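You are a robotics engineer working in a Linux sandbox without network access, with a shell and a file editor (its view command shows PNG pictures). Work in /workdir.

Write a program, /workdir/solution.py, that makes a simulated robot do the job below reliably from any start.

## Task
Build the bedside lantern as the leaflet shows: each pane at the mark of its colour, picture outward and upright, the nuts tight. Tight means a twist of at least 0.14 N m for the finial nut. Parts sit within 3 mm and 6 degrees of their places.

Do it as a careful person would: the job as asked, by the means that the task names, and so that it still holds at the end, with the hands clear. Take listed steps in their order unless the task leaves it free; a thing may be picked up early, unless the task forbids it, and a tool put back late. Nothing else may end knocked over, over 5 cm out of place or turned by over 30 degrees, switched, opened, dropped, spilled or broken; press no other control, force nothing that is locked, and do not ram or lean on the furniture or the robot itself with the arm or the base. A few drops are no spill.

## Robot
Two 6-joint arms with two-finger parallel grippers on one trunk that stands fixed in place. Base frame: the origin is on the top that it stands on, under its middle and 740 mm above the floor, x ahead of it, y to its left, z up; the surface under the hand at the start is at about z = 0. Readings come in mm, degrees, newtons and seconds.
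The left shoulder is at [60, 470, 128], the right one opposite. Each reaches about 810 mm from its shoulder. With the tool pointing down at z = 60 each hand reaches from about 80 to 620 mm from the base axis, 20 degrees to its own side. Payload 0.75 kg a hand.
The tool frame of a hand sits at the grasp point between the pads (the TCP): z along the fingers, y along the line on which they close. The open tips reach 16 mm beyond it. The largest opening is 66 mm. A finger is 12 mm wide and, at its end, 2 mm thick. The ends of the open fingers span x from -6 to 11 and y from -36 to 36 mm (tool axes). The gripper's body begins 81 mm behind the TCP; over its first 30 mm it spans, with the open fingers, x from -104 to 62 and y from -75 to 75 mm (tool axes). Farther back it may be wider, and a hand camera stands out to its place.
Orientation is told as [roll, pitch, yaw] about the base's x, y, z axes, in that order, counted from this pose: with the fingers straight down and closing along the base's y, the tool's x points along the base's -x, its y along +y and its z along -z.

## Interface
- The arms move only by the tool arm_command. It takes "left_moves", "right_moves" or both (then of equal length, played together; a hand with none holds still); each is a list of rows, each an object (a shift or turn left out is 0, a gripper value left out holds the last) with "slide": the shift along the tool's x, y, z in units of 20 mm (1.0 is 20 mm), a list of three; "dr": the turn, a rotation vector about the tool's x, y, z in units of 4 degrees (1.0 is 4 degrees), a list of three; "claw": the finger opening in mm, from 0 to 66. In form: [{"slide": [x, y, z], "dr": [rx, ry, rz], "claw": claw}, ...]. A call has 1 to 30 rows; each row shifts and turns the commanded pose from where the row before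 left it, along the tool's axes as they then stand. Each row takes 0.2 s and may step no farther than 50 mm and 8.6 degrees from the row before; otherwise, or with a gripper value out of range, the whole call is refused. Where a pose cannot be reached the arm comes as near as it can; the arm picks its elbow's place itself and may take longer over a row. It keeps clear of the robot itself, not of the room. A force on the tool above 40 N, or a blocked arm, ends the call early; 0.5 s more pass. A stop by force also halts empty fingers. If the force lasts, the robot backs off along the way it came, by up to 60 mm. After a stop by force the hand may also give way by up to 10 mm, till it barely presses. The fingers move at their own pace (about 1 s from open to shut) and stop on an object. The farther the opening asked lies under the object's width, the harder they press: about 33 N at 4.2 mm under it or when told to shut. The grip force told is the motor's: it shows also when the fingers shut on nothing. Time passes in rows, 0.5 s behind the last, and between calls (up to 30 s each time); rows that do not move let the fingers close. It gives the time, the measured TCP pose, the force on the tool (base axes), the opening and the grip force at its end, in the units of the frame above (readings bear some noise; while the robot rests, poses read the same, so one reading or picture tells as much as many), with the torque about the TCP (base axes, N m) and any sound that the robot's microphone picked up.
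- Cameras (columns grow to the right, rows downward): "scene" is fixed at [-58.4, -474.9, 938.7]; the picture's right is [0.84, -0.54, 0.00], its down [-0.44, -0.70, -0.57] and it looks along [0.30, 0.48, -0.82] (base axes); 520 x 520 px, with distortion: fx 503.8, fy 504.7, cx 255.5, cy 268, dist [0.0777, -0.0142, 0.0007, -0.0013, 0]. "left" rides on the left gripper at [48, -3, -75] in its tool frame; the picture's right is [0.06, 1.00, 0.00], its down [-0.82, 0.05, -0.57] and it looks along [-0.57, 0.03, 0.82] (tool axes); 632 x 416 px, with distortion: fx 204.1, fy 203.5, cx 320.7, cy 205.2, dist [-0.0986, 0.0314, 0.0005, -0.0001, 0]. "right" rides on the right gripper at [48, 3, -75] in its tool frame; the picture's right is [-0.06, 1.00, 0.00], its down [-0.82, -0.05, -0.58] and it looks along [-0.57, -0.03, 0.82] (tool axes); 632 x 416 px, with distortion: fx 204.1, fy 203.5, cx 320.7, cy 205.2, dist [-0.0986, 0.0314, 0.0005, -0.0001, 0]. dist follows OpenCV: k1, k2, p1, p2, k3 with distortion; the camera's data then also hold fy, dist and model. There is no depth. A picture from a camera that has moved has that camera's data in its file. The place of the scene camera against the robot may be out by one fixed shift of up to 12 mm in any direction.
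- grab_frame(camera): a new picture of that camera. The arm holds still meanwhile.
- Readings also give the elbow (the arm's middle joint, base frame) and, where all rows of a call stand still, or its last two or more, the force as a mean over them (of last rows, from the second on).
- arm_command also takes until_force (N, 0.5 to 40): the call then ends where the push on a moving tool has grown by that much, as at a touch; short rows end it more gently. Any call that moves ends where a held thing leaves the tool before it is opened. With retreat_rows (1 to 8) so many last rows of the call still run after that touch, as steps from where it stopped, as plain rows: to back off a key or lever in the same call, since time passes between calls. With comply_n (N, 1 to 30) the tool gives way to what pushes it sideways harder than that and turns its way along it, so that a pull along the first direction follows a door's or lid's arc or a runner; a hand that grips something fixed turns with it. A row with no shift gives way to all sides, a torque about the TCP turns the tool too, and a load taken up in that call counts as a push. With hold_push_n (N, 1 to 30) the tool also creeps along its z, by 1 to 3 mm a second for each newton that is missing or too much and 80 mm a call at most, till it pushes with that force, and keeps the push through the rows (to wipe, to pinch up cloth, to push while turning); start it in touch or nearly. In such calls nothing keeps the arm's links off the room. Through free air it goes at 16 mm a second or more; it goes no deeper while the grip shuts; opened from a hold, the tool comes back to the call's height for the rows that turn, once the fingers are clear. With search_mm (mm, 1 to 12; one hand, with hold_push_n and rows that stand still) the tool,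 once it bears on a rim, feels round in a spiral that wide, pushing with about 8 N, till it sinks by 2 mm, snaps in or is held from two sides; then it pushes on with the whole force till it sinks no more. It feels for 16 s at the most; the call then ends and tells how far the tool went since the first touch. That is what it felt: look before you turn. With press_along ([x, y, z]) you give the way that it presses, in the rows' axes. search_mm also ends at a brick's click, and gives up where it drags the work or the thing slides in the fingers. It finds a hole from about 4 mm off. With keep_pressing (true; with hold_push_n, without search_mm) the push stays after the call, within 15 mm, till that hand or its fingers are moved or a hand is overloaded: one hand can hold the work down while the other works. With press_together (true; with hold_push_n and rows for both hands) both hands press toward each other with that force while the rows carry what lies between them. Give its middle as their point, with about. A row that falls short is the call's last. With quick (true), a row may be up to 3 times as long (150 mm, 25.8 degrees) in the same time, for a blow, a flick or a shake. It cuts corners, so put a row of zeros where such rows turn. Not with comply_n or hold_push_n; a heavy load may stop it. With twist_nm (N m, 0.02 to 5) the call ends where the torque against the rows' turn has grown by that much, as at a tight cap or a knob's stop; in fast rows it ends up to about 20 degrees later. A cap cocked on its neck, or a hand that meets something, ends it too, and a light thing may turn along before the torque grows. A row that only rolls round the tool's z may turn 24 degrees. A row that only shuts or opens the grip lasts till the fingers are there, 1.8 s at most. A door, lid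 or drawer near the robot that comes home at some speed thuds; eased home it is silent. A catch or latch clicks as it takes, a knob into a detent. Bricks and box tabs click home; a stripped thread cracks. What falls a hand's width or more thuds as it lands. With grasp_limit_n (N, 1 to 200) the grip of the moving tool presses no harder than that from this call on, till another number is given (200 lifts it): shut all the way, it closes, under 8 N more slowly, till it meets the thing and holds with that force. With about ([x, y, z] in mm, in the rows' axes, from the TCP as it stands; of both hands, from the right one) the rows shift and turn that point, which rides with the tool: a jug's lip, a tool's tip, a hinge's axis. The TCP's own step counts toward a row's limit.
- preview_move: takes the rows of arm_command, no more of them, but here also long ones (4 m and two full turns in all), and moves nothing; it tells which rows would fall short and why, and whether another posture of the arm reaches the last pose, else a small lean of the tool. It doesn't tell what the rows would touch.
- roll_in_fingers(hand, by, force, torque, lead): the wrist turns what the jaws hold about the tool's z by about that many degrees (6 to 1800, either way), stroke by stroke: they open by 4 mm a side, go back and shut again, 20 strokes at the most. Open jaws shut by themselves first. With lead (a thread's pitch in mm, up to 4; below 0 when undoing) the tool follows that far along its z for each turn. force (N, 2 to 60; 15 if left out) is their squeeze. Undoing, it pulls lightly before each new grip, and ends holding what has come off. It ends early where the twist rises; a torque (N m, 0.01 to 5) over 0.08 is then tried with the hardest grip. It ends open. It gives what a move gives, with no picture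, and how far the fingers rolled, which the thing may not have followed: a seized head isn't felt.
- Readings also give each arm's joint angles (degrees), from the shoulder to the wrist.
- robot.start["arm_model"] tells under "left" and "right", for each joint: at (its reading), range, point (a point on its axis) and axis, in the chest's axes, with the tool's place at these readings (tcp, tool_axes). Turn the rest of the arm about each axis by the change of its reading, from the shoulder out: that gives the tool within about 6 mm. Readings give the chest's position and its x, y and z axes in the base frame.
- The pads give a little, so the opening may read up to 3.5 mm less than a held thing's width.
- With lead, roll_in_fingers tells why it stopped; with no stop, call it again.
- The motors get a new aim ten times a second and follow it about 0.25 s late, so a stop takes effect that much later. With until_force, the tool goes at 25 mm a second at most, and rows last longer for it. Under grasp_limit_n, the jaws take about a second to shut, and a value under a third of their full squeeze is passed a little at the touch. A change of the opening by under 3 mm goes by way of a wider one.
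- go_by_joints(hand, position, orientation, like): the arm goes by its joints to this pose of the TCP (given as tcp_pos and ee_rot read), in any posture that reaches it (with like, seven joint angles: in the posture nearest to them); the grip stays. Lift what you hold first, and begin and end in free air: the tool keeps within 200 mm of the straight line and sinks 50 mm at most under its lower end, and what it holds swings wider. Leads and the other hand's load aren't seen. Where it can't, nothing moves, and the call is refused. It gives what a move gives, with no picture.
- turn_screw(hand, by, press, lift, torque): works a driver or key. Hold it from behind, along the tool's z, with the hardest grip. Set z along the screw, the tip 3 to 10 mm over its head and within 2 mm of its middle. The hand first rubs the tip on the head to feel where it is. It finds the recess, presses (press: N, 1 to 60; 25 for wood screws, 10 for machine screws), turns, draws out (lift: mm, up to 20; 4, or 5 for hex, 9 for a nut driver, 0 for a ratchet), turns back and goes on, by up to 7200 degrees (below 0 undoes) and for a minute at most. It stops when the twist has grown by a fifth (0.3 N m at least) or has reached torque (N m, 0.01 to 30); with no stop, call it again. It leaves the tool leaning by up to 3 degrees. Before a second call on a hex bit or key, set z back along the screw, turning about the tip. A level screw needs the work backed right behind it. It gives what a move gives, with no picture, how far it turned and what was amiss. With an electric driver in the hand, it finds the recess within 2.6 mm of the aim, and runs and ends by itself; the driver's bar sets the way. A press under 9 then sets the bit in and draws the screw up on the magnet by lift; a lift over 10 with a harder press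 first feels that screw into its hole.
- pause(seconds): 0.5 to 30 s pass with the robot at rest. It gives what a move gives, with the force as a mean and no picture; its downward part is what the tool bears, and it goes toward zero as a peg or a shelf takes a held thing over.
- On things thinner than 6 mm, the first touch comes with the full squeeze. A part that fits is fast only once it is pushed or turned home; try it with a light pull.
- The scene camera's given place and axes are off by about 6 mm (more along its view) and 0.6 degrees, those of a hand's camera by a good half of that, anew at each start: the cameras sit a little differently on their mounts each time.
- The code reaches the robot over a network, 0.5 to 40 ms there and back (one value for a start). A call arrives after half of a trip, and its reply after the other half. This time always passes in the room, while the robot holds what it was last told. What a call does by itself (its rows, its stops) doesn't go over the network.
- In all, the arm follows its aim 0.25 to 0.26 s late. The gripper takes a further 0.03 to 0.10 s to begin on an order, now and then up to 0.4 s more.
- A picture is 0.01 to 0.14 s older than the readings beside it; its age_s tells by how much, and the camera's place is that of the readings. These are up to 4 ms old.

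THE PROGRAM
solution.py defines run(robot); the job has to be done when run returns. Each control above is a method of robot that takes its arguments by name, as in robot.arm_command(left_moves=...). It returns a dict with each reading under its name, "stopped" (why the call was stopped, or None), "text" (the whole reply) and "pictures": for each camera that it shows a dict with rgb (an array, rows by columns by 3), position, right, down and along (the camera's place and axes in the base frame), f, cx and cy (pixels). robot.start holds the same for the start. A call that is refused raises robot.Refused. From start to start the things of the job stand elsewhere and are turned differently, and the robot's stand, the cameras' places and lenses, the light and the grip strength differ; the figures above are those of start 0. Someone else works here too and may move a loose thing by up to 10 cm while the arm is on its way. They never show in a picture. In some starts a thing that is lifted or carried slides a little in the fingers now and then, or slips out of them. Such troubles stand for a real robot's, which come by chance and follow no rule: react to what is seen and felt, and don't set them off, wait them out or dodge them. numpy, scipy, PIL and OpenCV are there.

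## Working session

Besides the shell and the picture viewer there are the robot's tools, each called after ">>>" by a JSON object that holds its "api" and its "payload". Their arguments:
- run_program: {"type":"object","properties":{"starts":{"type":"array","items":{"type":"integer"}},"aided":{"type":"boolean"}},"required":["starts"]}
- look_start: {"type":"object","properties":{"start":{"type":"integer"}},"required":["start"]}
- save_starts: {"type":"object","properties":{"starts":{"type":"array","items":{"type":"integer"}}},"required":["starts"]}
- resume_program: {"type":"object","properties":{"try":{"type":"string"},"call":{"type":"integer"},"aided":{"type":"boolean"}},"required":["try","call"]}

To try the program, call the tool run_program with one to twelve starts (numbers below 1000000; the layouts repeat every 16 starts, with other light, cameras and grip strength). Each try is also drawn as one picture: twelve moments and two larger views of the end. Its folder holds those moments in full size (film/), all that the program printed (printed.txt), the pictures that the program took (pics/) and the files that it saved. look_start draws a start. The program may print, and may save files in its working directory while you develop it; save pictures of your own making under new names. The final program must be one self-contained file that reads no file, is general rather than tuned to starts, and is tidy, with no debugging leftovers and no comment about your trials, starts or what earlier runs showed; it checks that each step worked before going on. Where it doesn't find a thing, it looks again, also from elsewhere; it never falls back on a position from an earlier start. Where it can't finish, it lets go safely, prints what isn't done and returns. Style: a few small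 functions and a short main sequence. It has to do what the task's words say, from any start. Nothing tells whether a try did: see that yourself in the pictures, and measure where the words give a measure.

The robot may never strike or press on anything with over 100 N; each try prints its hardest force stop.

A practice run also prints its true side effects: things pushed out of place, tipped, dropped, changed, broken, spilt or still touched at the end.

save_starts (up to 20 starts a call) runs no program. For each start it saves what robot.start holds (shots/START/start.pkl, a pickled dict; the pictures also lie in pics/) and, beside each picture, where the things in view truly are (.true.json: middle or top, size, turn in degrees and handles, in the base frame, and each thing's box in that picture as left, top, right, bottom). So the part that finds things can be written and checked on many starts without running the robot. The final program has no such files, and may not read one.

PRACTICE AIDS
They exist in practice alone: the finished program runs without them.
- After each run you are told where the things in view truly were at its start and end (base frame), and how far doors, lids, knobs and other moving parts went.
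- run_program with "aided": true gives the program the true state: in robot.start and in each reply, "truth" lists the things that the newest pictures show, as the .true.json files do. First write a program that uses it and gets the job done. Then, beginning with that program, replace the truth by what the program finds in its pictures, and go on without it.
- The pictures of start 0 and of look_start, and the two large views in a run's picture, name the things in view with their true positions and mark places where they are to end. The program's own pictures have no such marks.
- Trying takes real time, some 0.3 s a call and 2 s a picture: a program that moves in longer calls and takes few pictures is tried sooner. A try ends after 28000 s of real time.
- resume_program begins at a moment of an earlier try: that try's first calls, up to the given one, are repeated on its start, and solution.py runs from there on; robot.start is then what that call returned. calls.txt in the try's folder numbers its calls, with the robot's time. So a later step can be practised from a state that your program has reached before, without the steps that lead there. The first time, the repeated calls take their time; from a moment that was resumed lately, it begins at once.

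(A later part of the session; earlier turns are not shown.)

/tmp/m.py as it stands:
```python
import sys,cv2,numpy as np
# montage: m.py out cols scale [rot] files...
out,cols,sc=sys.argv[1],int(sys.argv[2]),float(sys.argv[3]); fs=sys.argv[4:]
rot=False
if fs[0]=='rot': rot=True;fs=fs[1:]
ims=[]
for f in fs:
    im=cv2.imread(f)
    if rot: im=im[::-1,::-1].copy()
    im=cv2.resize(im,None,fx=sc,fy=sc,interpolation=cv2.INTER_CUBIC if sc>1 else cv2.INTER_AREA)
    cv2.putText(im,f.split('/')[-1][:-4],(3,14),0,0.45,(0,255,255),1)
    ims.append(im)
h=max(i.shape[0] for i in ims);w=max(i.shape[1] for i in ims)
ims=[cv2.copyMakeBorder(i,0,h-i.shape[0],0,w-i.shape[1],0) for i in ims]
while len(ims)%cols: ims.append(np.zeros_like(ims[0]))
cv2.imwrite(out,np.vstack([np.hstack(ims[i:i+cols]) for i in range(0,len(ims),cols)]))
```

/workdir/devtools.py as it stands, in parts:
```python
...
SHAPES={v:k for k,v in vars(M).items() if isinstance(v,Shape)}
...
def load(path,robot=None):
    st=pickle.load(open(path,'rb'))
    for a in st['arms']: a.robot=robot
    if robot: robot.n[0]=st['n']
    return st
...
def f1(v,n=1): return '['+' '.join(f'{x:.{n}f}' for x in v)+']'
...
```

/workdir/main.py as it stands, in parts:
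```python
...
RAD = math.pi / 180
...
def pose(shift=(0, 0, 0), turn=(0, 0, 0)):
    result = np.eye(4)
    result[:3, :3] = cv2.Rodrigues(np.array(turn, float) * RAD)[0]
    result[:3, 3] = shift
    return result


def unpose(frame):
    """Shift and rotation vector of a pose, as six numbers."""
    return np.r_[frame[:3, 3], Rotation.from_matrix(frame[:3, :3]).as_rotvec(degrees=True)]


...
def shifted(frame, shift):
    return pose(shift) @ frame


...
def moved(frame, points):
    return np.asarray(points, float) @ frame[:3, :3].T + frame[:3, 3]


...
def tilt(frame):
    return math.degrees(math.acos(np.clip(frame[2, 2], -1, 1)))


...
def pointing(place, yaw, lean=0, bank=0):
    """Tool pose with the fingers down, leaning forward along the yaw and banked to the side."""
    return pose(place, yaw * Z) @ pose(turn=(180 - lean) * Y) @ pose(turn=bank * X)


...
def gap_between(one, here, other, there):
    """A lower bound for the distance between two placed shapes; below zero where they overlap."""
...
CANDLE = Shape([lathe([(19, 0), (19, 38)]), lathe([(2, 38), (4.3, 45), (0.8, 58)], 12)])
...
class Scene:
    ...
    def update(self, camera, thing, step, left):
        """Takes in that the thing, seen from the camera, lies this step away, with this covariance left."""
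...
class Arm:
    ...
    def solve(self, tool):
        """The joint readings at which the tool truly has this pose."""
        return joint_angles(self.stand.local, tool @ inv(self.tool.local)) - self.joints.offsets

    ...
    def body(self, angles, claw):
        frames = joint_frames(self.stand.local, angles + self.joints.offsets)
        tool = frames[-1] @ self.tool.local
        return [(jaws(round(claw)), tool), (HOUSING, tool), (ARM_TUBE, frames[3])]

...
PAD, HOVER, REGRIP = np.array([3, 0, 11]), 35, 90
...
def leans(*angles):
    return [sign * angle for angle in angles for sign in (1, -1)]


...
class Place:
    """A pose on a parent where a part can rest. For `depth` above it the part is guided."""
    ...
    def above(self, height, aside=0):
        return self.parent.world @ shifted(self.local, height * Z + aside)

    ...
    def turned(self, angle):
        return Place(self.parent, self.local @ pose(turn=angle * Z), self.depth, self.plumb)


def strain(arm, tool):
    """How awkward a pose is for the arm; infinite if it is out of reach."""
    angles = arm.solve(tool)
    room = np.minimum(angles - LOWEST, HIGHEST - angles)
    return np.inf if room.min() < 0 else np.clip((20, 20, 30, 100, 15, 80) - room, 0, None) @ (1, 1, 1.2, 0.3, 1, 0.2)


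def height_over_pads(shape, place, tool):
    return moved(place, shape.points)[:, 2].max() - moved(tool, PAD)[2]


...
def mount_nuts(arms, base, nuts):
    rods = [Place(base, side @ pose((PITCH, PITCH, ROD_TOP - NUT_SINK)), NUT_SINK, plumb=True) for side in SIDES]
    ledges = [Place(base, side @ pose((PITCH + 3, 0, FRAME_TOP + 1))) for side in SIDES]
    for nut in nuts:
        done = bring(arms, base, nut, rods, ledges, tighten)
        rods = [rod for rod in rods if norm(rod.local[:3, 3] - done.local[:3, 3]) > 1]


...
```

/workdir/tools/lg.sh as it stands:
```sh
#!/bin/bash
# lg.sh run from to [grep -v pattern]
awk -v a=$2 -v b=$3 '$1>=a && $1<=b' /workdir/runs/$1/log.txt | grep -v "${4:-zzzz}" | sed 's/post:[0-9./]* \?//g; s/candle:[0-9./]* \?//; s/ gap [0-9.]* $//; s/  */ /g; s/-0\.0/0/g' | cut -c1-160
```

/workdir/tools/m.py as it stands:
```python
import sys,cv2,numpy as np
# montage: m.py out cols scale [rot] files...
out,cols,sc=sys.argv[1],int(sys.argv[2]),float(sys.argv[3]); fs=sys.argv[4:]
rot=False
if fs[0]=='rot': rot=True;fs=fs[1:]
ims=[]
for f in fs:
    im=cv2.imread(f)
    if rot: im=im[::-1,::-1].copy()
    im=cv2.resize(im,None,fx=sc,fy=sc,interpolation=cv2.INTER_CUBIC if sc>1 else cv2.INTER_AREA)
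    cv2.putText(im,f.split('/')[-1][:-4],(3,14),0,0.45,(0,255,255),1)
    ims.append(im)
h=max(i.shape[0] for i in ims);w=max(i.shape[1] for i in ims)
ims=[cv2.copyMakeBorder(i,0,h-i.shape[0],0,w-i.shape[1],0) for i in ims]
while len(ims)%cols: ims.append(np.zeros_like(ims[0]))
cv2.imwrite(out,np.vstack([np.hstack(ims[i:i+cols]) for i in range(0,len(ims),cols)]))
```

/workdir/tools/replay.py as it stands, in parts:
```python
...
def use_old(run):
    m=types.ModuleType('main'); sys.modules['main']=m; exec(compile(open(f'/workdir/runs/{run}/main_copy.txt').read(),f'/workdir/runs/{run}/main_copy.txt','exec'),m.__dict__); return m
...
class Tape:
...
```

```bash
cd /workdir; cat > /tmp/q12.py <<'EOF'
import sys; sys.path[:0]=['/workdir','/workdir/tools']
from devtools import *
st=load('/tmp/st12.pkl'); arms,t=st['arms'],st['t']; sc=t.scene
start=Place(t.parent,t.local,0)
def why(body): 
    obs=[(x.shape,x.world,x.name) for x in sc.things if x is not t]+[(*f,SHAPES[f[0]]) for f in sc.fixtures]
    return min((round(gap_between(*b,*o[:2])),i,o[2]) for o in obs for i,b in enumerate(body))
arm=arms[0]
G={('side',z,l):pointing((0,0,z),0,l)@pose(-PAD) for z in (9,14) for l in leans(70,80,90,100)}
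G.update({('end',b,yaw):pose((0,0,19))@pointing((0,0,0),0,90)@pose(turn=b*Z)@pose(turn=yaw*X)@pose(-PAD-13*Z) for b in (90,-90) for yaw in (0,)})
for k,tool in G.items():
    out=[]
    for angle in np.arange(0,360,7.5):
        p=start.turned(angle); low=p.above(0)@tool
        if strain(arm,low)==np.inf or tilt(low)<110: continue
        top=shifted(low,(height_over_pads(CANDLE,p.above(0),low)+HOVER)*Z)
        tips,*body=arm.body(arm.solve(low),50); body+=arm.body(arm.solve(top),50)
        out.append((int(angle),round(180-tilt(low)),round(float(strain(arm,low)+strain(arm,top)),0),why([tips]),why(body)))
    print(k,*sorted(out,key=lambda o:-min(o[3][0]+8,o[4][0]))[:2])
EOF
cd /tmp; python3 /tmp/q12.py; cd /workdir; tools/lg.sh 040_start4 2052 2230 'steer' | grep -v 'along' | head -70
```

```text
('side', 9, 70) (30, 37, 9.0, (1, 0, 'MAST'), (9, 0, 'MAST')) (37, 44, 21.0, (-2, 0, 'TABLE'), (15, 0, 'TABLE'))
('side', 9, -70) (225, 51, inf, (-4, 0, 'TABLE'), (-7, 0, 'post')) (202, 31, 20.0, (-2, 0, 'MAST'), (-8, 0, 'post'))
('side', 9, 80) (45, 49, 64.0, (-3, 0, 'TABLE'), (7, 0, 'TABLE')) (22, 27, 9.0, (1, 0, 'MAST'), (3, 0, 'MAST'))
('side', 9, -80) (195, 20, 9.0, (-2, 0, 'MAST'), (-6, 0, 'post')) (187, 14, 6.0, (-9, 0, 'MAST'), (-7, 0, 'MAST'))
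('side', 9, 90) (15, 19, 4.0, (1, 0, 'MAST'), (5, 0, 'MAST')) (7, 12, 1.0, (-6, 0, 'MAST'), (0, 0, 'MAST'))
('side', 9, -90) (187, 12, 0.0, (-3, 0, 'MAST'), (5, 0, 'MAST')) (180, 5, 0.0, (-9, 0, 'MAST'), (-1, 0, 'MAST'))
('side', 9, 100) (7, 17, 7.0, (0, 0, 'MAST'), (8, 0, 'post')) (15, 23, 12.0, (3, 0, 'MAST'), (8, 0, 'post'))
('side', 9, -100) (187, 17, 0.0, (1, 0, 'MAST'), (1, 3, 'base')) (195, 23, 1.0, (3, 0, 'MAST'), (-7, 0, 'post'))
('side', 14, 70) (30, 37, 9.0, (-1, 0, 'MAST'), (9, 0, 'MAST')) (37, 44, 20.0, (-2, 0, 'TABLE'), (15, 0, 'TABLE'))
('side', 14, -70) (202, 31, 20.0, (-4, 0, 'MAST'), (-4, 0, 'post')) (225, 51, inf, (-4, 0, 'TABLE'), (-4, 0, 'post'))
('side', 14, 80) (45, 49, 61.0, (-3, 0, 'TABLE'), (7, 0, 'TABLE')) (22, 27, 9.0, (-1, 0, 'MAST'), (2, 0, 'MAST'))
('side', 14, -80) (195, 20, 9.0, (-5, 0, 'MAST'), (-6, 0, 'MAST')) (180, 8, 5.0, (-19, 0, 'MAST'), (-11, 0, 'MAST'))
('side', 14, 90) (15, 19, 4.0, (-2, 0, 'MAST'), (1, 0, 'MAST')) (7, 12, 0.0, (-9, 0, 'MAST'), (-5, 0, 'MAST'))
('side', 14, -90) (187, 12, 1.0, (-6, 0, 'MAST'), (0, 0, 'MAST')) (180, 5, 0.0, (-13, 0, 'MAST'), (-1, 0, 'MAST'))
('side', 14, 100) (15, 23, 11.0, (0, 0, 'MAST'), (11, 0, 'post')) (7, 17, 7.0, (-3, 0, 'MAST'), (8, 0, 'MAST'))
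('side', 14, -100) (187, 17, 0.0, (-3, 0, 'MAST'), (1, 0, 'base')) (180, 13, 0.0, (-6, 0, 'MAST'), (-7, 0, 'base'))
('end', 90, 0)
('end', -90, 0) (7, 12, 0.0, (10, 0, 'MAST'), (7, 0, 'MAST')) (0, 5, 0.0, (2, 0, 'MAST'), (4, 0, 'MAST'))
2052 TIGHTEN r t 1802.9 gap 18.5 [142.9 -45.7 176.0] [-55.0 -55.0 146.0 0 0 -120.0] true[139 -50 165]y76.0t1 d[-11 -2 -0]
2056 RELEASE r t 1807.4 gap 35.6 [143.0 -47.2 219.2] [-55.0 -55.0 146.0 0 0 -120.0] true[139 -50 165]y76.0t1 d[-11 -2 -0]
2056 DONE nut t 1645.2 cpu 176 base [209.8 5.6 8.1 -0.4 -1.3 -0.8]
2062 look r nut:0.90/0.7
2062 look r nut:0.93/0.9
2062 look r nut:0.91/0.4
2062 INSPECT nut True [506.3 -400.7 14.3] tilt 116 true[499 -415 8]y-44.0t116 d[-7 -4 -1]
2062 PLAN nut [506 -401 14] right lean 70.0 effort [11, 26] to [205 -51 155] STOP 66.0 s
2065 look r roof:0.32/0.0
2065 look r nut:0.83/1.9
2068 look r roof:0.42/0.9
2068 look r nut:0.83/0.2
2074 TAKE_HOLD r t 1863.6 gap 18.5 [509.5 -416.8 20.6] [-1.0 0.0 -0.8 0.0 -0.2 0.0] true[499 -415 8]y-44.0t116 d[-9 -3 -1]
2079 look r nut:0.88/0.8
2079 look l
2079 CHECK_HOLD r t 1866.9 gap 18.5 [509.9 -421.2 56.4] [-0.8 0.1 -1.6 0.3 -0.5 0.7] true[502 -420 44]y-37.0t116 d[-6 -2 -1]
2080 INSERT nut r aside [0.0 0.0 0.0]
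2081 look r top frame:0.57/1.9 base:0.62/2.5
2082 look l base:0.39/1.1 top frame:0.48/1.0 blue:0.98/1.1 
2084 look r nut:0.77/0.2
2084 look l
2084 CHECK_HOLD r t 1872.8 gap 18.5 [207.0 -66.3 198.3] [-0.8 0.1 -1.8 0.4 -0.6 1.1] true[199 -57 199]y-104.0t1 d[-5 -2 -1]
2088 look r top frame:0.49/0.9 base:0.52/0.9 nut:0.16/0.8
2089 look l base:0.39/0.1 top frame:0.48/0.1 blue:0.93/0.1 
2096 look r top frame:0.51/0.3 base:0.54/0.3 nut:0.16/0.6
2097 look l base:0.39/0.1 top frame:0.47/0.1 blue:0.89/0.1 
2099 look r nut:0.90/0.3
2099 look l
2099 CHECK_HOLD r t 1880.8 gap 18.5 [210.6 -62.5 164.7] [-0.6 0 -1.8 0.5 -0.8 1.2] true[203 -53 166]y-103.0t1 d[-5 -1 -1]
2099 INSERTED nut depth 0 at [1.8 1.5 -0.7] [0.3 1.5 0.2] true[203 -53 166]y-103.0t1 d[-5 -1 -1]
2099 SET_DOWN r t 1880.8 gap 18.5 [210.6 -62.5 164.7] [-0.6 0 -1.8 0.5 -0.8 1.2] true[203 -53 166]y-103.0t1 d[-5 -1 -1]
2103 RELEASE r t 1886.3 gap 35.6 [209.9 -64.2 210.1] [0 -58.0 147.0 0.0 0.0 -75.0] true[203 -53 166]y-103.0t1 d[-3 -0 -1]
2103 PLAN nut [206 -53 155] right lean 0 effort [0, 34] to [261 -51 160] last 0.6 s
2105 look r base:0.47/1.3 roof:0.39/1.2
2105 look r nut:0.85/0.9
2108 look r base:0.48/0.3 roof:0.35/0.2
2108 look r nut:0.87/0.3
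2111 TAKE_HOLD r t 1897.2 gap 18.5 [205.6 -51.7 174.8] [-0.5 0.0 0.5 0.0 0 0.0] true[203 -53 166]y-103.0t1 d[-3 -1 -2]
2115 look r nut:0.76/0.8
2115 look l
2115 CHECK_HOLD r t 1899.5 gap 18.5 [204.7 -54.1 205.5] [0.3 -0.3 0.2 -0.6 -0.1 0] true[202 -56 196]y-103.0t2 d[-3 -2 -3]
2118 WATCH l t 1910.8 gap 65.7 [386.1 149.3 295.1] [0.2 -0.1 18.7 0.0 179.9 -0.9] true[202 -56 196]y-103.0t2 d[-57 -3 -16]
2118 INSERT nut r aside [0.0 0.0 0.0]
2119 look r top frame:0.38/0.0 base:0.39/0.0 
2120 look l base:0.37/1.8 top frame:0.47/2.0 nut:0.18/0.3 nut:0.19/2.7
2122 look r nut:0.76/0.4
2122 look l nut:0.14/0.0
2122 CHECK_HOLD r t 1907.2 gap 18.5 [259.3 -53.5 218.7] [0.3 0.1 0.1 -0.4 -0.2 0.0] true[255 -57 209]y122.0t1 d[-5 -4 -3]
2126 look r top frame:0.43/0.8 base:0.34/1.0 
2127 look l base:0.38/0.6 top frame:0.41/0.4 nut:0.16/0.4 nut:0.15/0.3
2139 WIGGLE F [2 3 6]
2142 look r top frame:0.54/1.8 base:0.41/2.2 green:0.03/2.1 
2143 look l base:0.33/0.9 top frame:0.40/0.7 nut:0.29/0.6 nut:0.15/0.5
2145 look r nut:0.42/0.2
2145 look l nut:0.10/0.0
2145 CHECK_HOLD r t 1927.1 gap 18.2 [265.5 -48.4 178.8] [0.2 0.1 0 -0.4 -0.3 0.0] true[262 -50 170]y114.0t31 d[-4 -2 -2]
2145 NOTIN nut depth 3.5 at [7.4 1.7 0.2] [0.1 2.1 0] true[262 -50 170]y114.0t31 d[-4 -2 -2]
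2147 INSERT nut r aside [-0.6 -0.6 0.0]
2148 look r top frame:0.48/2.5 base:0.32/2.3 green:0.06/2.4 
2149 look l base:0.37/0.1 top frame:0.38/0.1 nut:0.47/0.0 nut:0.55/0.6
2151 look r nut:0.47/0.1
2151 look l nut:0.59/0.1
2151 CHECK_HOLD r t 1930.0 gap 18.2 [264.8 -51.5 207.6] [0.3 0 0.2 -0.4 -0.4 0] true[262 -53 199]y114.0t31 d[-3 -2 -2]
2155 look r top frame:0.89/4.0 base:0.73/3.4 green:1.00/3.5 
2156 look l base:0.57/1.5 top frame:0.59/1.1 nut:0.69/0.7 nut:0.59/0.9
2167 WIGGLE F [3 1 7]
2169 look r top frame:0.91/3.6 base:0.76/3.6 green:1.00/5.5 
2170 look l base:0.58/0.8 top frame:0.62/0.5 nut:0.44/0.3 nut:0.58/0.4
2172 look r nut:0.48/0.3
2172 look l nut:0.50/0.0
```

```bash
cd /workdir; cat > /tmp/drift.py <<'EOF'
import sys; sys.path[:0]=['/workdir','/workdir/tools']
import replay as RP
run=sys.argv[1]; M=RP.use_old(run)
from devtools import *
tape=RP.Tape(run); st=load(f'/workdir/runs/{run}/s10.pkl',tape); arms,base=st['arms'],st['base']
ns0=M.new_stroke; prev={}
def ns(arm,nut,seat,thread):
    ns0(arm,nut,seat,thread)
    rel=inv(arm.joints.world)@nut.world; ax=rel[:3,2]; ecc=moved(rel,(0,0,7)); p=seat.above(0)[:3,3]
    if prev.get('nut') is nut: print(run[4:],prev['s'],'-> drift',f1((p-prev['p'])[:2]),'%.1f'%norm((p-prev['p'])[:2]),'yaw %.1f'%(unpose(base.world)[5]-prev['yaw']),flush=True)
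    prev.update(nut=nut,p=p,yaw=unpose(base.world)[5],s=f"{tape.n[0]} {arm.name[0]} lean {f1(ax[:2]/RAD)} {norm(ax[:2])/RAD:.1f} ecc {f1(ecc)} gap {arm.gap} F {arm.reply[arm.name+'_grip_force']}")
M.new_stroke=ns
try: M.mount_nuts(arms,base,st['parts'][4])
except (RP.Done,M.Failure): pass
EOF
export OMP_NUM_THREADS=1; cd /tmp; (for r in 8 5 10; do python3 drift.py 040_start$r; done > d1.txt 2>&1 & for r in 15 2 3; do python3 drift.py 040_start$r; done > d2.txt 2>&1; wait); cat d1.txt d2.txt | grep -v Trying | sed 's/start//; s/-0\.0/0/g' | awk 'NR%2==1' | head -75
```

```text
Traceback (most recent call last):
  File "/workdir/tools/replay.py", line 7, in records
FileNotFoundError: [Errno 2] No such file or directory: '/workdir/runs/<function run at 0x7f7efab414e0>/replies.pkl'
  File "/tmp/drift.py", line 5, in <module>
  File "/workdir/tools/replay.py", line 14, in __init__
                           ~~~~~~~^^^^^
    f=open(f'/workdir/runs/{run}/replies.pkl','rb'); st=pickle.load(f); R=[]
Traceback (most recent call last):
  File "/workdir/tools/replay.py", line 7, in records
FileNotFoundError: [Errno 2] No such file or directory: '/workdir/runs/<function run at 0x7f76c1a994e0>/replies.pkl'
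  File "/tmp/drift.py", line 5, in <module>
  File "/workdir/tools/replay.py", line 14, in __init__
                           ~~~~~~~^^^^^
    f=open(f'/workdir/runs/{run}/replies.pkl','rb'); st=pickle.load(f); R=[]
Traceback (most recent call last):
  File "/workdir/tools/replay.py", line 7, in records
FileNotFoundError: [Errno 2] No such file or directory: '/workdir/runs/<function run at 0x7f2234b794e0>/replies.pkl'
  File "/tmp/drift.py", line 5, in <module>
  File "/workdir/tools/replay.py", line 14, in __init__
                           ~~~~~~~^^^^^
    f=open(f'/workdir/runs/{run}/replies.pkl','rb'); st=pickle.load(f); R=[]
```

```bash
cd /tmp; sed -i "s/^run=sys.argv\[1\]; M=RP.use_old(run)/RUN=sys.argv[1]; M=RP.use_old(RUN)/; s/RP.Tape(run)/RP.Tape(RUN)/; s/{run}/{RUN}/; s/print(run\[/print(RUN[/" drift.py
export OMP_NUM_THREADS=1; (for r in 8 5 10; do python3 drift.py 040_start$r; done > d1.txt 2>&1 & for r in 15 2 3; do python3 drift.py 040_start$r; done > d2.txt 2>&1; wait); cat d1.txt d2.txt | grep -v Trying | sed 's/start//; s/-0\.0/0/g' | awk 'NR%2==1' | head -75
```

```text
8 843 r lean [-0.3 -0.6] 0.7 ecc [1.6 0.5 9.8] gap 18.8 F 33.2 -> drift [-7.5 1.1] 7.6 yaw -1.9
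8 858 r lean [2.0 -0.6] 2.1 ecc [3.3 8.2 9.6] gap 17.8 F 32.4 -> drift [-3.9 -4.4] 5.9 yaw 1.2
8 892 r lean [-1.4 -2.7] 3.1 ecc [2.8 2.0 12.8] gap 18.2 F 33.4 -> drift [-17.8 -6.0] 18.8 yaw 1.4
8 969 r lean [-1.6 -2.7] 3.2 ecc [0.9 -3.8 12.1] gap 17.2 F 32.6 -> drift [-6.9 -0.9] 7.0 yaw -1.8
8 1074 r lean [-2.2 -0.3] 2.3 ecc [3.0 -0.2 12.8] gap 18.2 F 32.1 -> drift [-0.4 -0.2] 0.4 yaw 0
8 1091 r lean [0.0 -1.0] 1.0 ecc [2.5 0.4 11.6] gap 18.5 F 33.2 -> drift [26.6 -23.3] 35.4 yaw 7.6
5 911 r lean [0.2 -0.9] 1.0 ecc [1.3 0.9 9.1] gap 18.1 F 32.7 -> drift [-3.6 -0.3] 3.6 yaw -0.1
5 926 r lean [-1.4 1.7] 2.2 ecc [1.7 0.8 12.9] gap 18.9 F 32.5 -> drift [0.4 -0.5] 0.6 yaw 0.1
5 981 r lean [0.7 -0.5] 0.8 ecc [1.6 0.8 13.5] gap 18.1 F 32.5 -> drift [-0.4 -0.1] 0.4 yaw -0.1
5 1105 r lean [1.1 0.0] 1.1 ecc [2.0 -0.4 9.4] gap 18.9 F 33.6 -> drift [4.1 -0.2] 4.1 yaw 0.1
5 1121 r lean [-0.8 0.3] 0.9 ecc [1.3 -0.6 11.3] gap 18.9 F 32.9 -> drift [-0.3 -1.7] 1.7 yaw -0.7
5 1181 r lean [-1.1 0.4] 1.1 ecc [0.6 -0.4 11.6] gap 18.1 F 33.1 -> drift [-0.6 -0.4] 0.7 yaw -0.3
5 1331 l lean [0.4 0.7] 0.9 ecc [2.0 0.1 12.6] gap 18.1 F 33.0 -> drift [-1.2 1.3] 1.7 yaw -0.3
5 1345 l lean [-0.4 1.5] 1.6 ecc [2.0 -0.2 13.0] gap 18.4 F 32.8 -> drift [-0.2 2.0] 2.0 yaw -0.9
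5 1532 l lean [0.1 0.3] 0.3 ecc [1.0 0.8 12.0] gap 17.8 F 33.3 -> drift [0.5 0.5] 0.7 yaw 0.1
5 1551 l lean [0.4 -0.2] 0.5 ecc [2.7 0.9 12.3] gap 17.8 F 33.1 -> drift [0.6 2.3] 2.4 yaw 0.9
5 1607 l lean [0.3 -1.4] 1.5 ecc [1.8 0.8 15.0] gap 18.4 F 33.3 -> drift [0.4 0.4] 0.6 yaw -0.1
10 1265 r lean [0.1 -1.5] 1.5 ecc [1.9 0.8 10.9] gap 18.8 F 23.9 -> drift [-2.7 -0.4] 2.8 yaw 0.2
10 1279 r lean [-0.2 -0.8] 0.8 ecc [1.9 1.1 9.5] gap 18.0 F 24.1 -> drift [-4.8 -0.8] 4.9 yaw 0.3
10 1412 r lean [-0.7 -1.8] 1.9 ecc [2.0 -0.3 11.1] gap 18.5 F 23.6 -> drift [-4.3 -2.5] 5.0 yaw -1.4
10 1431 r lean [0.7 -0.8] 1.0 ecc [0.8 0.1 13.0] gap 18.5 F 24.2 -> drift [-0.7 -0.5] 0.9 yaw -0.2
10 1486 r lean [-1.4 0.3] 1.4 ecc [2.1 -0.1 12.6] gap 18.5 F 24.1 -> drift [-0.4 -0.2] 0.5 yaw -0.5
10 1640 l lean [0.6 1.0] 1.2 ecc [1.6 0.3 12.6] gap 18.5 F 24.2 -> drift [0.9 2.2] 2.3 yaw -1.0
10 1657 l lean [0.0 0.3] 0.3 ecc [2.4 0.4 11.2] gap 18.5 F 24.0 -> drift [-0.9 2.9] 3.1 yaw -0.5
10 1842 l lean [-0.3 -0.9] 0.9 ecc [0.5 0.4 9.4] gap 19.2 F 23.8 -> drift [0.6 0.0] 0.6 yaw -0.1
10 1855 l lean [-1.1 -1.2] 1.6 ecc [1.4 0.6 10.3] gap 19.0 F 24.2 -> drift [0.9 0.1] 0.9 yaw -0.4
10 1890 l lean [1.3 -0.5] 1.4 ecc [0.6 0.8 13.7] gap 18.2 F 24.0 -> drift [0.7 -0.1] 0.7 yaw -0.1
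15 806 r lean [0.0 -1.1] 1.1 ecc [1.9 0.7 11.3] gap 18.7 F 21.0 -> drift [-4.3 1.1] 4.4 yaw -0.8
15 823 r lean [0 -0.6] 0.6 ecc [3.7 0.8 9.7] gap 18.2 F 21.7 -> drift [1.1 -5.6] 5.8 yaw 1.0
15 878 r lean [-0.2 0.4] 0.5 ecc [-0.5 -3.8 13.0] gap 16.5 F 20.7 -> drift [0.8 -8.7] 8.7 yaw 6.0
15 1089 r lean [-0.6 0.4] 0.7 ecc [0.9 0.6 10.0] gap 17.9 F 21.0 -> drift [0.3 -1.3] 1.3 yaw -1.1
15 1104 r lean [-1.0 0.5] 1.2 ecc [0.7 0.2 10.4] gap 18.1 F 20.6 -> drift [-0.3 0.1] 0.3 yaw 0
15 1143 r lean [1.6 -0.4] 1.6 ecc [0.5 0.2 13.0] gap 18.7 F 21.1 -> drift [-0.6 -1.3] 1.4 yaw -0.4
15 1285 r lean [-0.9 0.2] 0.9 ecc [3.3 1.1 9.3] gap 18.1 F 20.8 -> drift [2.4 1.2] 2.6 yaw -0.8
15 1297 r lean [-0.1 0.2] 0.2 ecc [5.3 9.7 8.7] gap 18.6 F 21.3 -> drift [-1.9 -1.8] 2.6 yaw 0.8
15 1332 r lean [0.0 0.1] 0.1 ecc [5.1 9.5 15.1] gap 18.4 F 21.2 -> drift [-1.8 -22.5] 22.6 yaw 0.7
15 1613 r lean [-1.3 -1.0] 1.6 ecc [1.0 0.7 9.4] gap 18.4 F 20.9 -> drift [0.5 -0.8] 1.0 yaw -0.4
15 1626 r lean [1.2 -0.1] 1.2 ecc [0.9 0.3 10.8] gap 17.9 F 21.1 -> drift [2.4 -2.4] 3.3 yaw -1.5
15 1686 r lean [-0.1 0.1] 0.2 ecc [0.9 0.1 13.7] gap 18.6 F 20.8 -> drift [0.0 -1.2] 1.2 yaw -0.3
2 853 r lean [-1.0 -0.8] 1.3 ecc [2.3 0.4 8.5] gap 18.8 F 28.7 -> drift [-6.3 1.4] 6.5 yaw -1.5
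2 868 r lean [-0.7 -1.3] 1.4 ecc [2.7 0.9 9.1] gap 17.9 F 29.3 -> drift [-5.9 0.5] 5.9 yaw -1.3
2 902 r lean [-0.4 -1.3] 1.3 ecc [2.5 1.1 13.5] gap 18.5 F 29.0 -> drift [-5.4 -0.1] 5.4 yaw -0.6
2 1037 r lean [1.3 -1.2] 1.8 ecc [1.8 0.5 9.5] gap 19.0 F 28.9 -> drift [-0.4 0] 0.4 yaw -0.1
2 1054 r lean [-0.6 -0.4] 0.7 ecc [2.9 0.7 11.8] gap 18.5 F 29.0 -> drift [-0.2 0.2] 0.3 yaw 0.2
2 1088 r lean [-0.6 -0.1] 0.6 ecc [2.2 0.2 11.3] gap 18.2 F 29.6 -> drift [0 -0.3] 0.3 yaw 0.1
2 1239 l lean [0.2 2.0] 2.0 ecc [2.9 -0.5 10.4] gap 18.2 F 29.0 -> drift [36.6 -4.3] 36.9 yaw -8.2
2 1345 l lean [-1.1 -0.5] 1.2 ecc [3.2 -0.3 9.2] gap 19.0 F 29.2 -> drift [1.0 3.5] 3.6 yaw -0.9
2 1495 l lean [-0.8 0.1] 0.8 ecc [2.3 0.2 9.1] gap 18.2 F 28.8 -> drift [0.9 3.0] 3.1 yaw 0.3
2 1508 l lean [0.2 0.3] 0.4 ecc [2.7 1.0 9.7] gap 18.5 F 29.5 -> drift [0.6 1.3] 1.4 yaw 0.3
2 1542 l lean [-1.0 0.3] 1.0 ecc [2.4 0.8 11.3] gap 18.8 F 29.0 -> drift [1.3 1.1] 1.7 yaw 0.0
3 984 r lean [-0.4 -1.0] 1.1 ecc [1.6 -1.4 10.7] gap 16.2 F 31.4 -> drift [2.2 -5.0] 5.5 yaw 2.2
3 1000 r lean [-1.6 1.1] 1.9 ecc [5.0 0.3 10.6] gap 18.9 F 31.3 -> drift [-5.3 -1.6] 5.6 yaw -3.5
3 1059 r lean [-0.8 -0.5] 1.0 ecc [3.0 -0.4 11.4] gap 16.2 F 30.8 -> drift [0.0 0.0] 0.0 yaw 0.0
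3 1253 r lean [0.1 0.3] 0.3 ecc [1.4 -0.2 12.5] gap 18.4 F 30.4 -> drift [1.8 -0.6] 1.9 yaw -0.5
3 1286 r lean [-0.1 0.8] 0.8 ecc [3.9 -0.2 11.5] gap 18.6 F 30.3 -> drift [0.0 0.0] 0.0 yaw 0.0
3 1463 l lean [1.0 -0.1] 1.0 ecc [0.7 0.8 10.4] gap 18.1 F 31.2 -> drift [0.1 0.9] 0.9 yaw 0.4
3 1481 l lean [0.8 -0.8] 1.2 ecc [-0.5 1.0 12.3] gap 18.4 F 31.1 -> drift [0.9 -0.2] 1.0 yaw -0.2
3 1517 l lean [-0.2 -1.2] 1.2 ecc [1.5 1.5 13.4] gap 18.6 F 31.2 -> drift [1.6 0.0] 1.6 yaw -0.5
3 1675 l lean [2.2 1.1] 2.5 ecc [1.8 -0.4 11.2] gap 18.9 F 31.0 -> drift [-5.4 -0.3] 5.4 yaw -0.7
3 1689 l lean [-0.1 0.4] 0.4 ecc [1.2 -0.4 12.3] gap 18.1 F 30.9 -> drift [-2.8 0.1] 2.9 yaw -0.2
```

```bash
cd /workdir; grep -nE 'STOPPED|MISHAP|DONE|SITE|NOTIN' runs/040_start14/log.txt | cut -d: -f2- | cut -c1-150; grep -B3 -A2 -E 'force|blocked' runs/040_start14/joints.txt | cut -c1-260 | head -30
```

```text
SITE [248.8 1.0 8.9] from [200.8 1.0 8.9 -0.5 -0.1 -117.2]
179 DONE candle t 191.9 cpu 30 base [254.5 -1.5 8.8 -0.4 -0.0 -115.2]
223 NOTIN post depth 136 at [4.5 2.9 133.9] [2.1 -2.2 0.1] true[183 -30 224]y-114.0t3 d[0 -2 3]
335 DONE post t 311.4 cpu 41 base [254.3 -1.3 9.0 -0.3 0.1 -115.2]
393 DONE post t 390.3 cpu 46 base [254.7 -1.2 9.0 -0.4 -0.2 -115.5]
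453 NOTIN post depth 136 at [4.3 -0.1 -0.7] [0.0 -1.3 0.7] true[180 -29 85]y155.0t1 d[0 -1 -1]
508 DONE post t 481.9 cpu 53 base [254.5 -0.3 8.8 0.4 -0.3 -116.2]
568 DONE post t 535.6 cpu 57 base [254.5 -0.4 8.9 -0.2 -0.2 -115.8]
694 DONE blue pane t 620.9 cpu 69 base [253.4 -1.4 9.7 -0.5 -0.0 -115.6]
756 NOTIN green pane depth 116 at [4.4 1.2 1.1] [0.2 -0.6 -0.1] true[229 -54 88]y-26.0t1 d[1 -1 -3]
804 NOTIN green pane depth 116 at [4.2 1.6 0.1] [1.0 -0.8 -0.4] true[229 -54 88]y-27.0t2 d[1 -1 -2]
838 NOTIN green pane depth 116 at [-0.5 -3.0 111.7] [-5.3 -2.5 -0.3] true[230 -50 200]y-27.0t5 d[-0 -2 -1]
862 NOTIN green pane depth 116 at [-0.5 2.5 112.7] [0.7 -2.2 -0.2] true[229 -51 201]y-27.0t3 d[-1 -3 -1]
904 DONE green pane t 810.7 cpu 85 base [253.3 -0.4 10.3 0.0 -0.3 -116.5]
961 DONE red pane t 868.3 cpu 91 base [254.5 -0.8 10.3 0.1 -0.2 -116.1]
1024 DONE yellow pane t 923.2 cpu 97 base [253.4 -1.4 10.2 0.2 -0.1 -116.7]
1070 NOTIN top frame depth 16 at [-4.3 -0.6 15.4] [-0.7 0.8 0.5] true[256 0 168]y64.0t1 d[1 -3 1]
1098 NOTIN top frame depth 16 at [-3.6 -0.2 17.1] [0.1 0.3 0.5] true[256 -1 168]y64.0t1 d[1 -3 -1]
1139 DONE top frame t 951.9 cpu 106 base [254.6 -1.4 9.7 -0.2 0.1 -116.2]
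1196 NOTIN nut depth 3.5 at [-6.9 1.1 1.3] [-1.3 1.0 0.5] true[183 -22 173]y59.0t6 d[0 -1 -0]
1370 DONE nut t 1065.7 cpu 115 base [243.6 -1.8 10.0 -0.3 0.0 -116.2]
1391 STOPPED right stopped in row 1 (right hand): the force on the tool passed its limit at 48 N (the readings are from after the stop); the commanded
1447 STOPPED right stopped in row 3 (right hand): the held thing left the tool; the commanded pose is now the measured one
1447 MISHAP in new_stroke the nut is not between the fingers
1447 MISHAP in tighten the nut is not between the fingers
1541 STOPPED right stopped in row 1 (right hand): the held thing left the tool; the commanded pose is now the measured one
1550 MISHAP in new_stroke the nut is not between the fingers
1550 MISHAP in tighten the nut is not between the fingers
1645 DONE nut t 1528.8 cpu 136 base [301.4 -27.1 8.3 -0.3 0.1 -166.2]
1663 STOPPED right stopped in row 1 (right hand): the force on the tool passed its limit at 40 N (the readings are from after the stop); the commanded
1880 DONE nut t 1639.0 cpu 141 base [312.5 -39.6 9.3 -0.3 0.1 -172.9]
1388 r 1 1271.5 d [0.01 0.47 0.23 -0.01 -0.71 0.02] lead [0.14 0.84 -0.34 -0.34 -0.56 1.17] q [16 19 111 3 50 18] p [378.0 -367.1 31.6] F [-7 -1 22] M [0.26 0.37 0.25] gap 35.4 0.0
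1389 r 1 1272.3 d [-0.01 -0.02 0.01 0.40 0.21 0.75] lead [0.13 0.83 -0.34 0.06 -0.35 1.72] q [16 19 111 3 50 18] p [378.1 -367.1 31.6] F [-8 -3 21] M [0.39 -0.01 0.22] gap 35.4 0.0
1390 r 1 1273.0 d [0.01 0.48 0.23 -0.01 -0.80 0.02] lead [0.05 1.33 -0.25 0.00 -0.81 1.69] q [16 19 111 3 50 18] p [378.1 -366.5 31.2] F [-10 -5 34] M [0.43 0.55 0.34] gap 34.6 0.0
1391 r 1 1273.9 d [-0.27 -1.53 0.36 0.04 0.69 -1.94] lead [0.00 0.00 0.00 0.00 0.00 0.00] q [16 19 111 3 50 18] p [378.5 -367.6 31.9] F [2 -1 5] M [0.12 0.23 0.00] gap 37.4 0.1 stopped in row 1 (right hand): the force on the tool passed its limit at 48 N (the 
1392 r 3 1275.3 d [0.00 0.00 0.00 0.00 0.00 0.00] lead [-0.14 -0.01 -0.01 -0.04 -0.07 -0.12] q [16 19 111 3 50 18] p [377.9 -366.8 31.8] F [-2 -0 1] M [0.01 -0.20 -0.01] gap 19.0 21.3
1393 r 2 1276.2 d [0.14 -0.85 -0.37 0.04 0.07 0.12] lead [-0.02 -0.76 -0.38 -0.12 -0.06 -0.14] q [16 19 111 3 50 18] p [377.8 -366.4 32.4] F [2 1 -4] M [-0.04 0.07 0.04] gap 19.0 21.2
--
1660 r 1 1623.4 d [0.00 0.35 0.19 0.00 -0.53 0.00] lead [0.10 0.54 0.33 0.31 -1.19 0.10] q [20 29 96 4 55 21] p [427.1 -323.0 30.0] F [-4 -1 16] M [-0.14 0.27 0.05] gap 35.5 0.0
1661 r 1 1624.2 d [0.00 0.34 0.18 0.00 -0.52 0.00] lead [0.11 0.87 0.51 0.31 -1.69 0.11] q [20 29 96 4 55 21] p [427.1 -323.0 29.9] F [-7 -3 22] M [-0.43 0.43 0.01] gap 35.5 0.0
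1662 r 1 1624.9 d [0.00 0.32 0.18 0.00 -0.50 0.00] lead [0.07 1.20 0.62 0.24 -1.99 -0.08] q [20 29 96 4 55 21] p [427.2 -322.5 29.7] F [-8 -2 31] M [-0.78 0.60 -0.01] gap 37.0 2.0
1663 r 3 1625.8 d [0.16 -1.35 -0.54 -0.19 1.62 0.06] lead [0.00 0.00 0.00 0.00 0.00 0.00] q [20 28 96 4 55 21] p [427.5 -320.5 30.3] F [1 2 -0] M [0.03 -0.23 0.01] gap 33.0 0.0 stopped in row 1 (right hand): the force on the tool passed its limit at 40 N (the 
1664 r 2 1626.7 d [-0.00 -1.04 -0.41 -0.00 -0.00 -0.00] lead [0.17 -1.08 -0.34 0.10 -0.39 -0.01] q [20 28 96 4 55 21] p [427.2 -322.2 30.4] F [0 0 -4] M [0.05 -0.15 -0.02] gap 18.1 20.6
1665 r 5 1628.2 d [-0.06 -3.61 -2.58 -0.03 5.26 -0.01] lead [0.12 -1.07 -0.29 0.31 -0.32 -0.03] q [20 25 94 4 60 21] p [430.9 -321.3 67.0] F [1 0 -5] M [0.02 -0.20 0.04] gap 18.1 21.1
```

```bash
cd /workdir; tools/lg.sh 040_start14 1370 1450 | head -62; grep -E '^13(8[3-9]|90) ' runs/040_start14/joints.txt | cut -c1-170
```

```text
1370 RELEASE r t 1242.2 gap 35.4 [166.4 -28.4 221.7] [55.0 -55.0 146.0 0.0 0.0 -15.0] true[170 -29 167]y50.0t0 d[-0 -2 -1]
1370 DONE nut t 1065.7 cpu 115 base [243.6 -1.8 10.0 -0.3 0.0 -116.2]
1377 look r nut:0.80/1.9
1377 look r nut:0.83/1.6
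1377 look r nut:0.71/0.9
1377 INSPECT nut True [377.2 -366.9 9.6] tilt 0 true[375 -370 21]y171.0t0 d[-2 -3 -1]
1377 PLAN nut [377 -367 10] right lean 0 effort [0, 32] to [269 -75 161] last 0.4 s
1380 look r
1380 look r nut:0.85/0.6
1383 look r
1383 look r nut:0.69/0.3
1386 steer 2 moves, left [-0.4 -0.6 -7.4 0.7 -0.5 -0.1]
1387 steer 0 moves, left [-0.3 -0.8 -3.6 0.6 -0.8 -0.5]
1389 steer 1 moves, left [-0.5 -0.5 -3.5 0.6 -0.9 -0.7]
1390 steer 0 moves, left [-0.6 0.2 -3.1 0.4 -1.1 -0.7]
1391 STOPPED right stopped in row 1 (right hand): the force on the tool passed its limit at 48 N (the readings are from after the stop); the commanded pose is n
1392 TAKE_HOLD r t 1275.3 gap 19.0 [377.9 -366.8 31.8] [0.3 0.0 3.8 0.0 1.2 0.0] true[375 -370 21]y171.0t0 d[-3 -3 -1]
1394 along 30.6 at [2.9 2.3 34.8] [-0.1 -0.9 0.4] F [1 1 -5]
1396 look r nut:0.81/0.4
1396 look l
1396 CHECK_HOLD r t 1277.6 gap 19.0 [380.5 -365.0 66.4] [-0.3 -0.1 3.6 -0.5 1.6 0.0] true[377 -368 56]y171.0t1 d[-4 -3 -0]
1397 go_by_joints right None clock 1278.5
1400 WATCH l t 1289.8 gap 65.9 [390.3 125.3 301.6] [0.3 0.1 22.1 0.0 -178.4 0.7] true[170 -29 167]y42.0t0 d[-100 46 -46]
1400 INSERT nut r aside [0.0 0.0 0.0]
1401 look r top frame:0.88/0.3 base:0.80/1.8
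1402 look l base:0.87/1.1 top frame:0.95/1.3 nut:0.58/1.4 nut:0.74/1.4
1404 look r nut:0.58/0.4
1404 look l nut:0.85/0.3
1404 CHECK_HOLD r t 1286.2 gap 19.0 [269.0 -73.7 223.9] [-0.4 -0.1 2.9 -0.5 1.9 0.0] true[269 -76 214]y40.0t0 d[0 -2 -1]
1408 look r top frame:0.83/0.3 base:0.77/0.4
1409 look l base:0.89/0.2 top frame:0.95/0.2 nut:0.81/0.2 nut:0.75/0.3
1409 steer 0 moves, left [0.4 -0.1 6.8 0.0 0.1 -0.1]
1410 along 6.5 at [0.0 0.3 6.7] [0.1 0.2 -0.1] F [5 8 1]
1410 steer 0 moves, left [-0.1 0.3 3.2 0.1 0.2 -0.1]
1411 along 2.0 at [1.6 0.3 0] [0.1 -0.1 -0.2] F [3 5 0]
1412 along -3.0 at [1.1 0.4 0.1] [0.0 0.1 -0.2] F [3 4 6]
1413 along -2.9 at [1.1 0.4 0.1] [-0.1 0.2 -0.3] F [2 2 10]
1414 along -2.9 at [1.0 0.4 0.0] [-0.2 0.6 -0.2] F [-0 0 14]
1415 look r top frame:0.81/0.4 base:0.75/0.5
1416 look l base:0.86/0.0 top frame:0.93/0.1 nut:0.77/0.0 nut:0.68/0.1
1418 look r nut:0.59/0.2
1418 look l nut:0.83/0.0
1418 CHECK_HOLD r t 1297.2 gap 18.7 [267.9 -75.3 181.5] [-0.4 0.0 2.7 -0.5 1.9 0.1] true[268 -78 172]y37.0t1 d[0 -2 -0]
1418 INSERTED nut depth 3.5 at [0.9 0.3 -0.3] [-0.3 0.7 -0.1] true[268 -78 172]y37.0t1 d[0 -2 -0]
1418 SET_DOWN r t 1297.2 gap 18.7 [267.9 -75.3 181.5] [-0.4 0.0 2.7 -0.5 1.9 0.1] true[268 -78 172]y37.0t1 d[0 -2 -0]
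1425 look r base:0.68/1.8 nut:0.63/4.0
1428 steer 3 moves, left [-0.3 -0.8 -8.2 0.7 -1.1 -0.1]
1429 NEW_STROKE r t 1313.0 gap 18.1 [263.7 -78.1 178.7] [55.1 54.9 150.0 0.0 0 -15.0] true[264 -79 171]y61.0t0 d[-1 -3 -1]
1433 look r base:0.73/2.3 nut:0.58/4.1
1435 steer 2 moves, left [-0.3 -0.7 -11.0 0.1 -1.2 0.1]
1436 NEW_STROKE r t 1324.6 gap 18.6 [261.0 -79.7 180.5] [55.1 55.1 148.9 -0.1 0 -15.0] true[261 -82 170]y102.0t0 d[-1 -4 -1]
1441 look r base:0.44/3.8 nut:0.22/7.4
1446 steer 5 moves, left [0.8 1.3 -8.5 2.1 -1.7 0.2]
1447 STOPPED right stopped in row 3 (right hand): the held thing left the tool; the commanded pose is now the measured one
1447 MISHAP in new_stroke the nut is not between the fingers
1447 MISHAP in tighten the nut is not between the fingers
1384 r 3 1268.3 d [0.06 2.25 1.40 -0.12 -3.58 0.12] lead [0.13 -0.23 -0.41 0.02 0.21 -0.03] q [16 19 110 4 52 19] p [377.0 -365.3 36.2] F [1 -1 3] M [0.01 0.21 -0.01] gap
1385 r 1 1269.1 d [-0.01 -0.01 -0.01 -0.57 -0.06 0.40] lead [0.16 -0.27 -0.47 -0.59 0.15 0.44] q [16 19 110 4 52 18] p [376.6 -365.5 35.8] F [0 1 3] M [0.02 0.16 -0.04] g
1386 r 1 1269.8 d [-0.01 -0.00 -0.02 -0.54 -0.18 0.34] lead [0.14 -0.29 -0.56 -0.33 0.36 0.40] q [16 19 110 3 51 19] p [378.0 -367.2 35.4] F [1 1 2] M [-0.02 0.21 -0.04] 
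1387 r 2 1270.8 d [0.02 0.95 0.50 -0.01 -1.41 0.03] lead [0.19 0.38 -0.57 -0.37 0.04 0.83] q [16 19 111 3 50 18] p [377.9 -367.4 31.7] F [-3 0 14] M [0.13 0.25 0.13] gap 
1388 r 1 1271.5 d [0.01 0.47 0.23 -0.01 -0.71 0.02] lead [0.14 0.84 -0.34 -0.34 -0.56 1.17] q [16 19 111 3 50 18] p [378.0 -367.1 31.6] F [-7 -1 22] M [0.26 0.37 0.25] ga
1389 r 1 1272.3 d [-0.01 -0.02 0.01 0.40 0.21 0.75] lead [0.13 0.83 -0.34 0.06 -0.35 1.72] q [16 19 111 3 50 18] p [378.1 -367.1 31.6] F [-8 -3 21] M [0.39 -0.01 0.22] ga
1390 r 1 1273.0 d [0.01 0.48 0.23 -0.01 -0.80 0.02] lead [0.05 1.33 -0.25 0.00 -0.81 1.69] q [16 19 111 3 50 18] p [378.1 -366.5 31.2] F [-10 -5 34] M [0.43 0.55 0.34] ga
```

```bash
cd /workdir/runs/040_start14; ls o137* o138* o165*; python3 ../../tools/m.py /tmp/a.png 2 0.7 o1377r.jpg o1380r.jpg o1383r.jpg $(ls o165*r.jpg | tail -1)
```

```text
o1377r.jpg
o1380r.jpg
o1383r.jpg
o1651r.jpg
o1653r.jpg
o1656r.jpg
```

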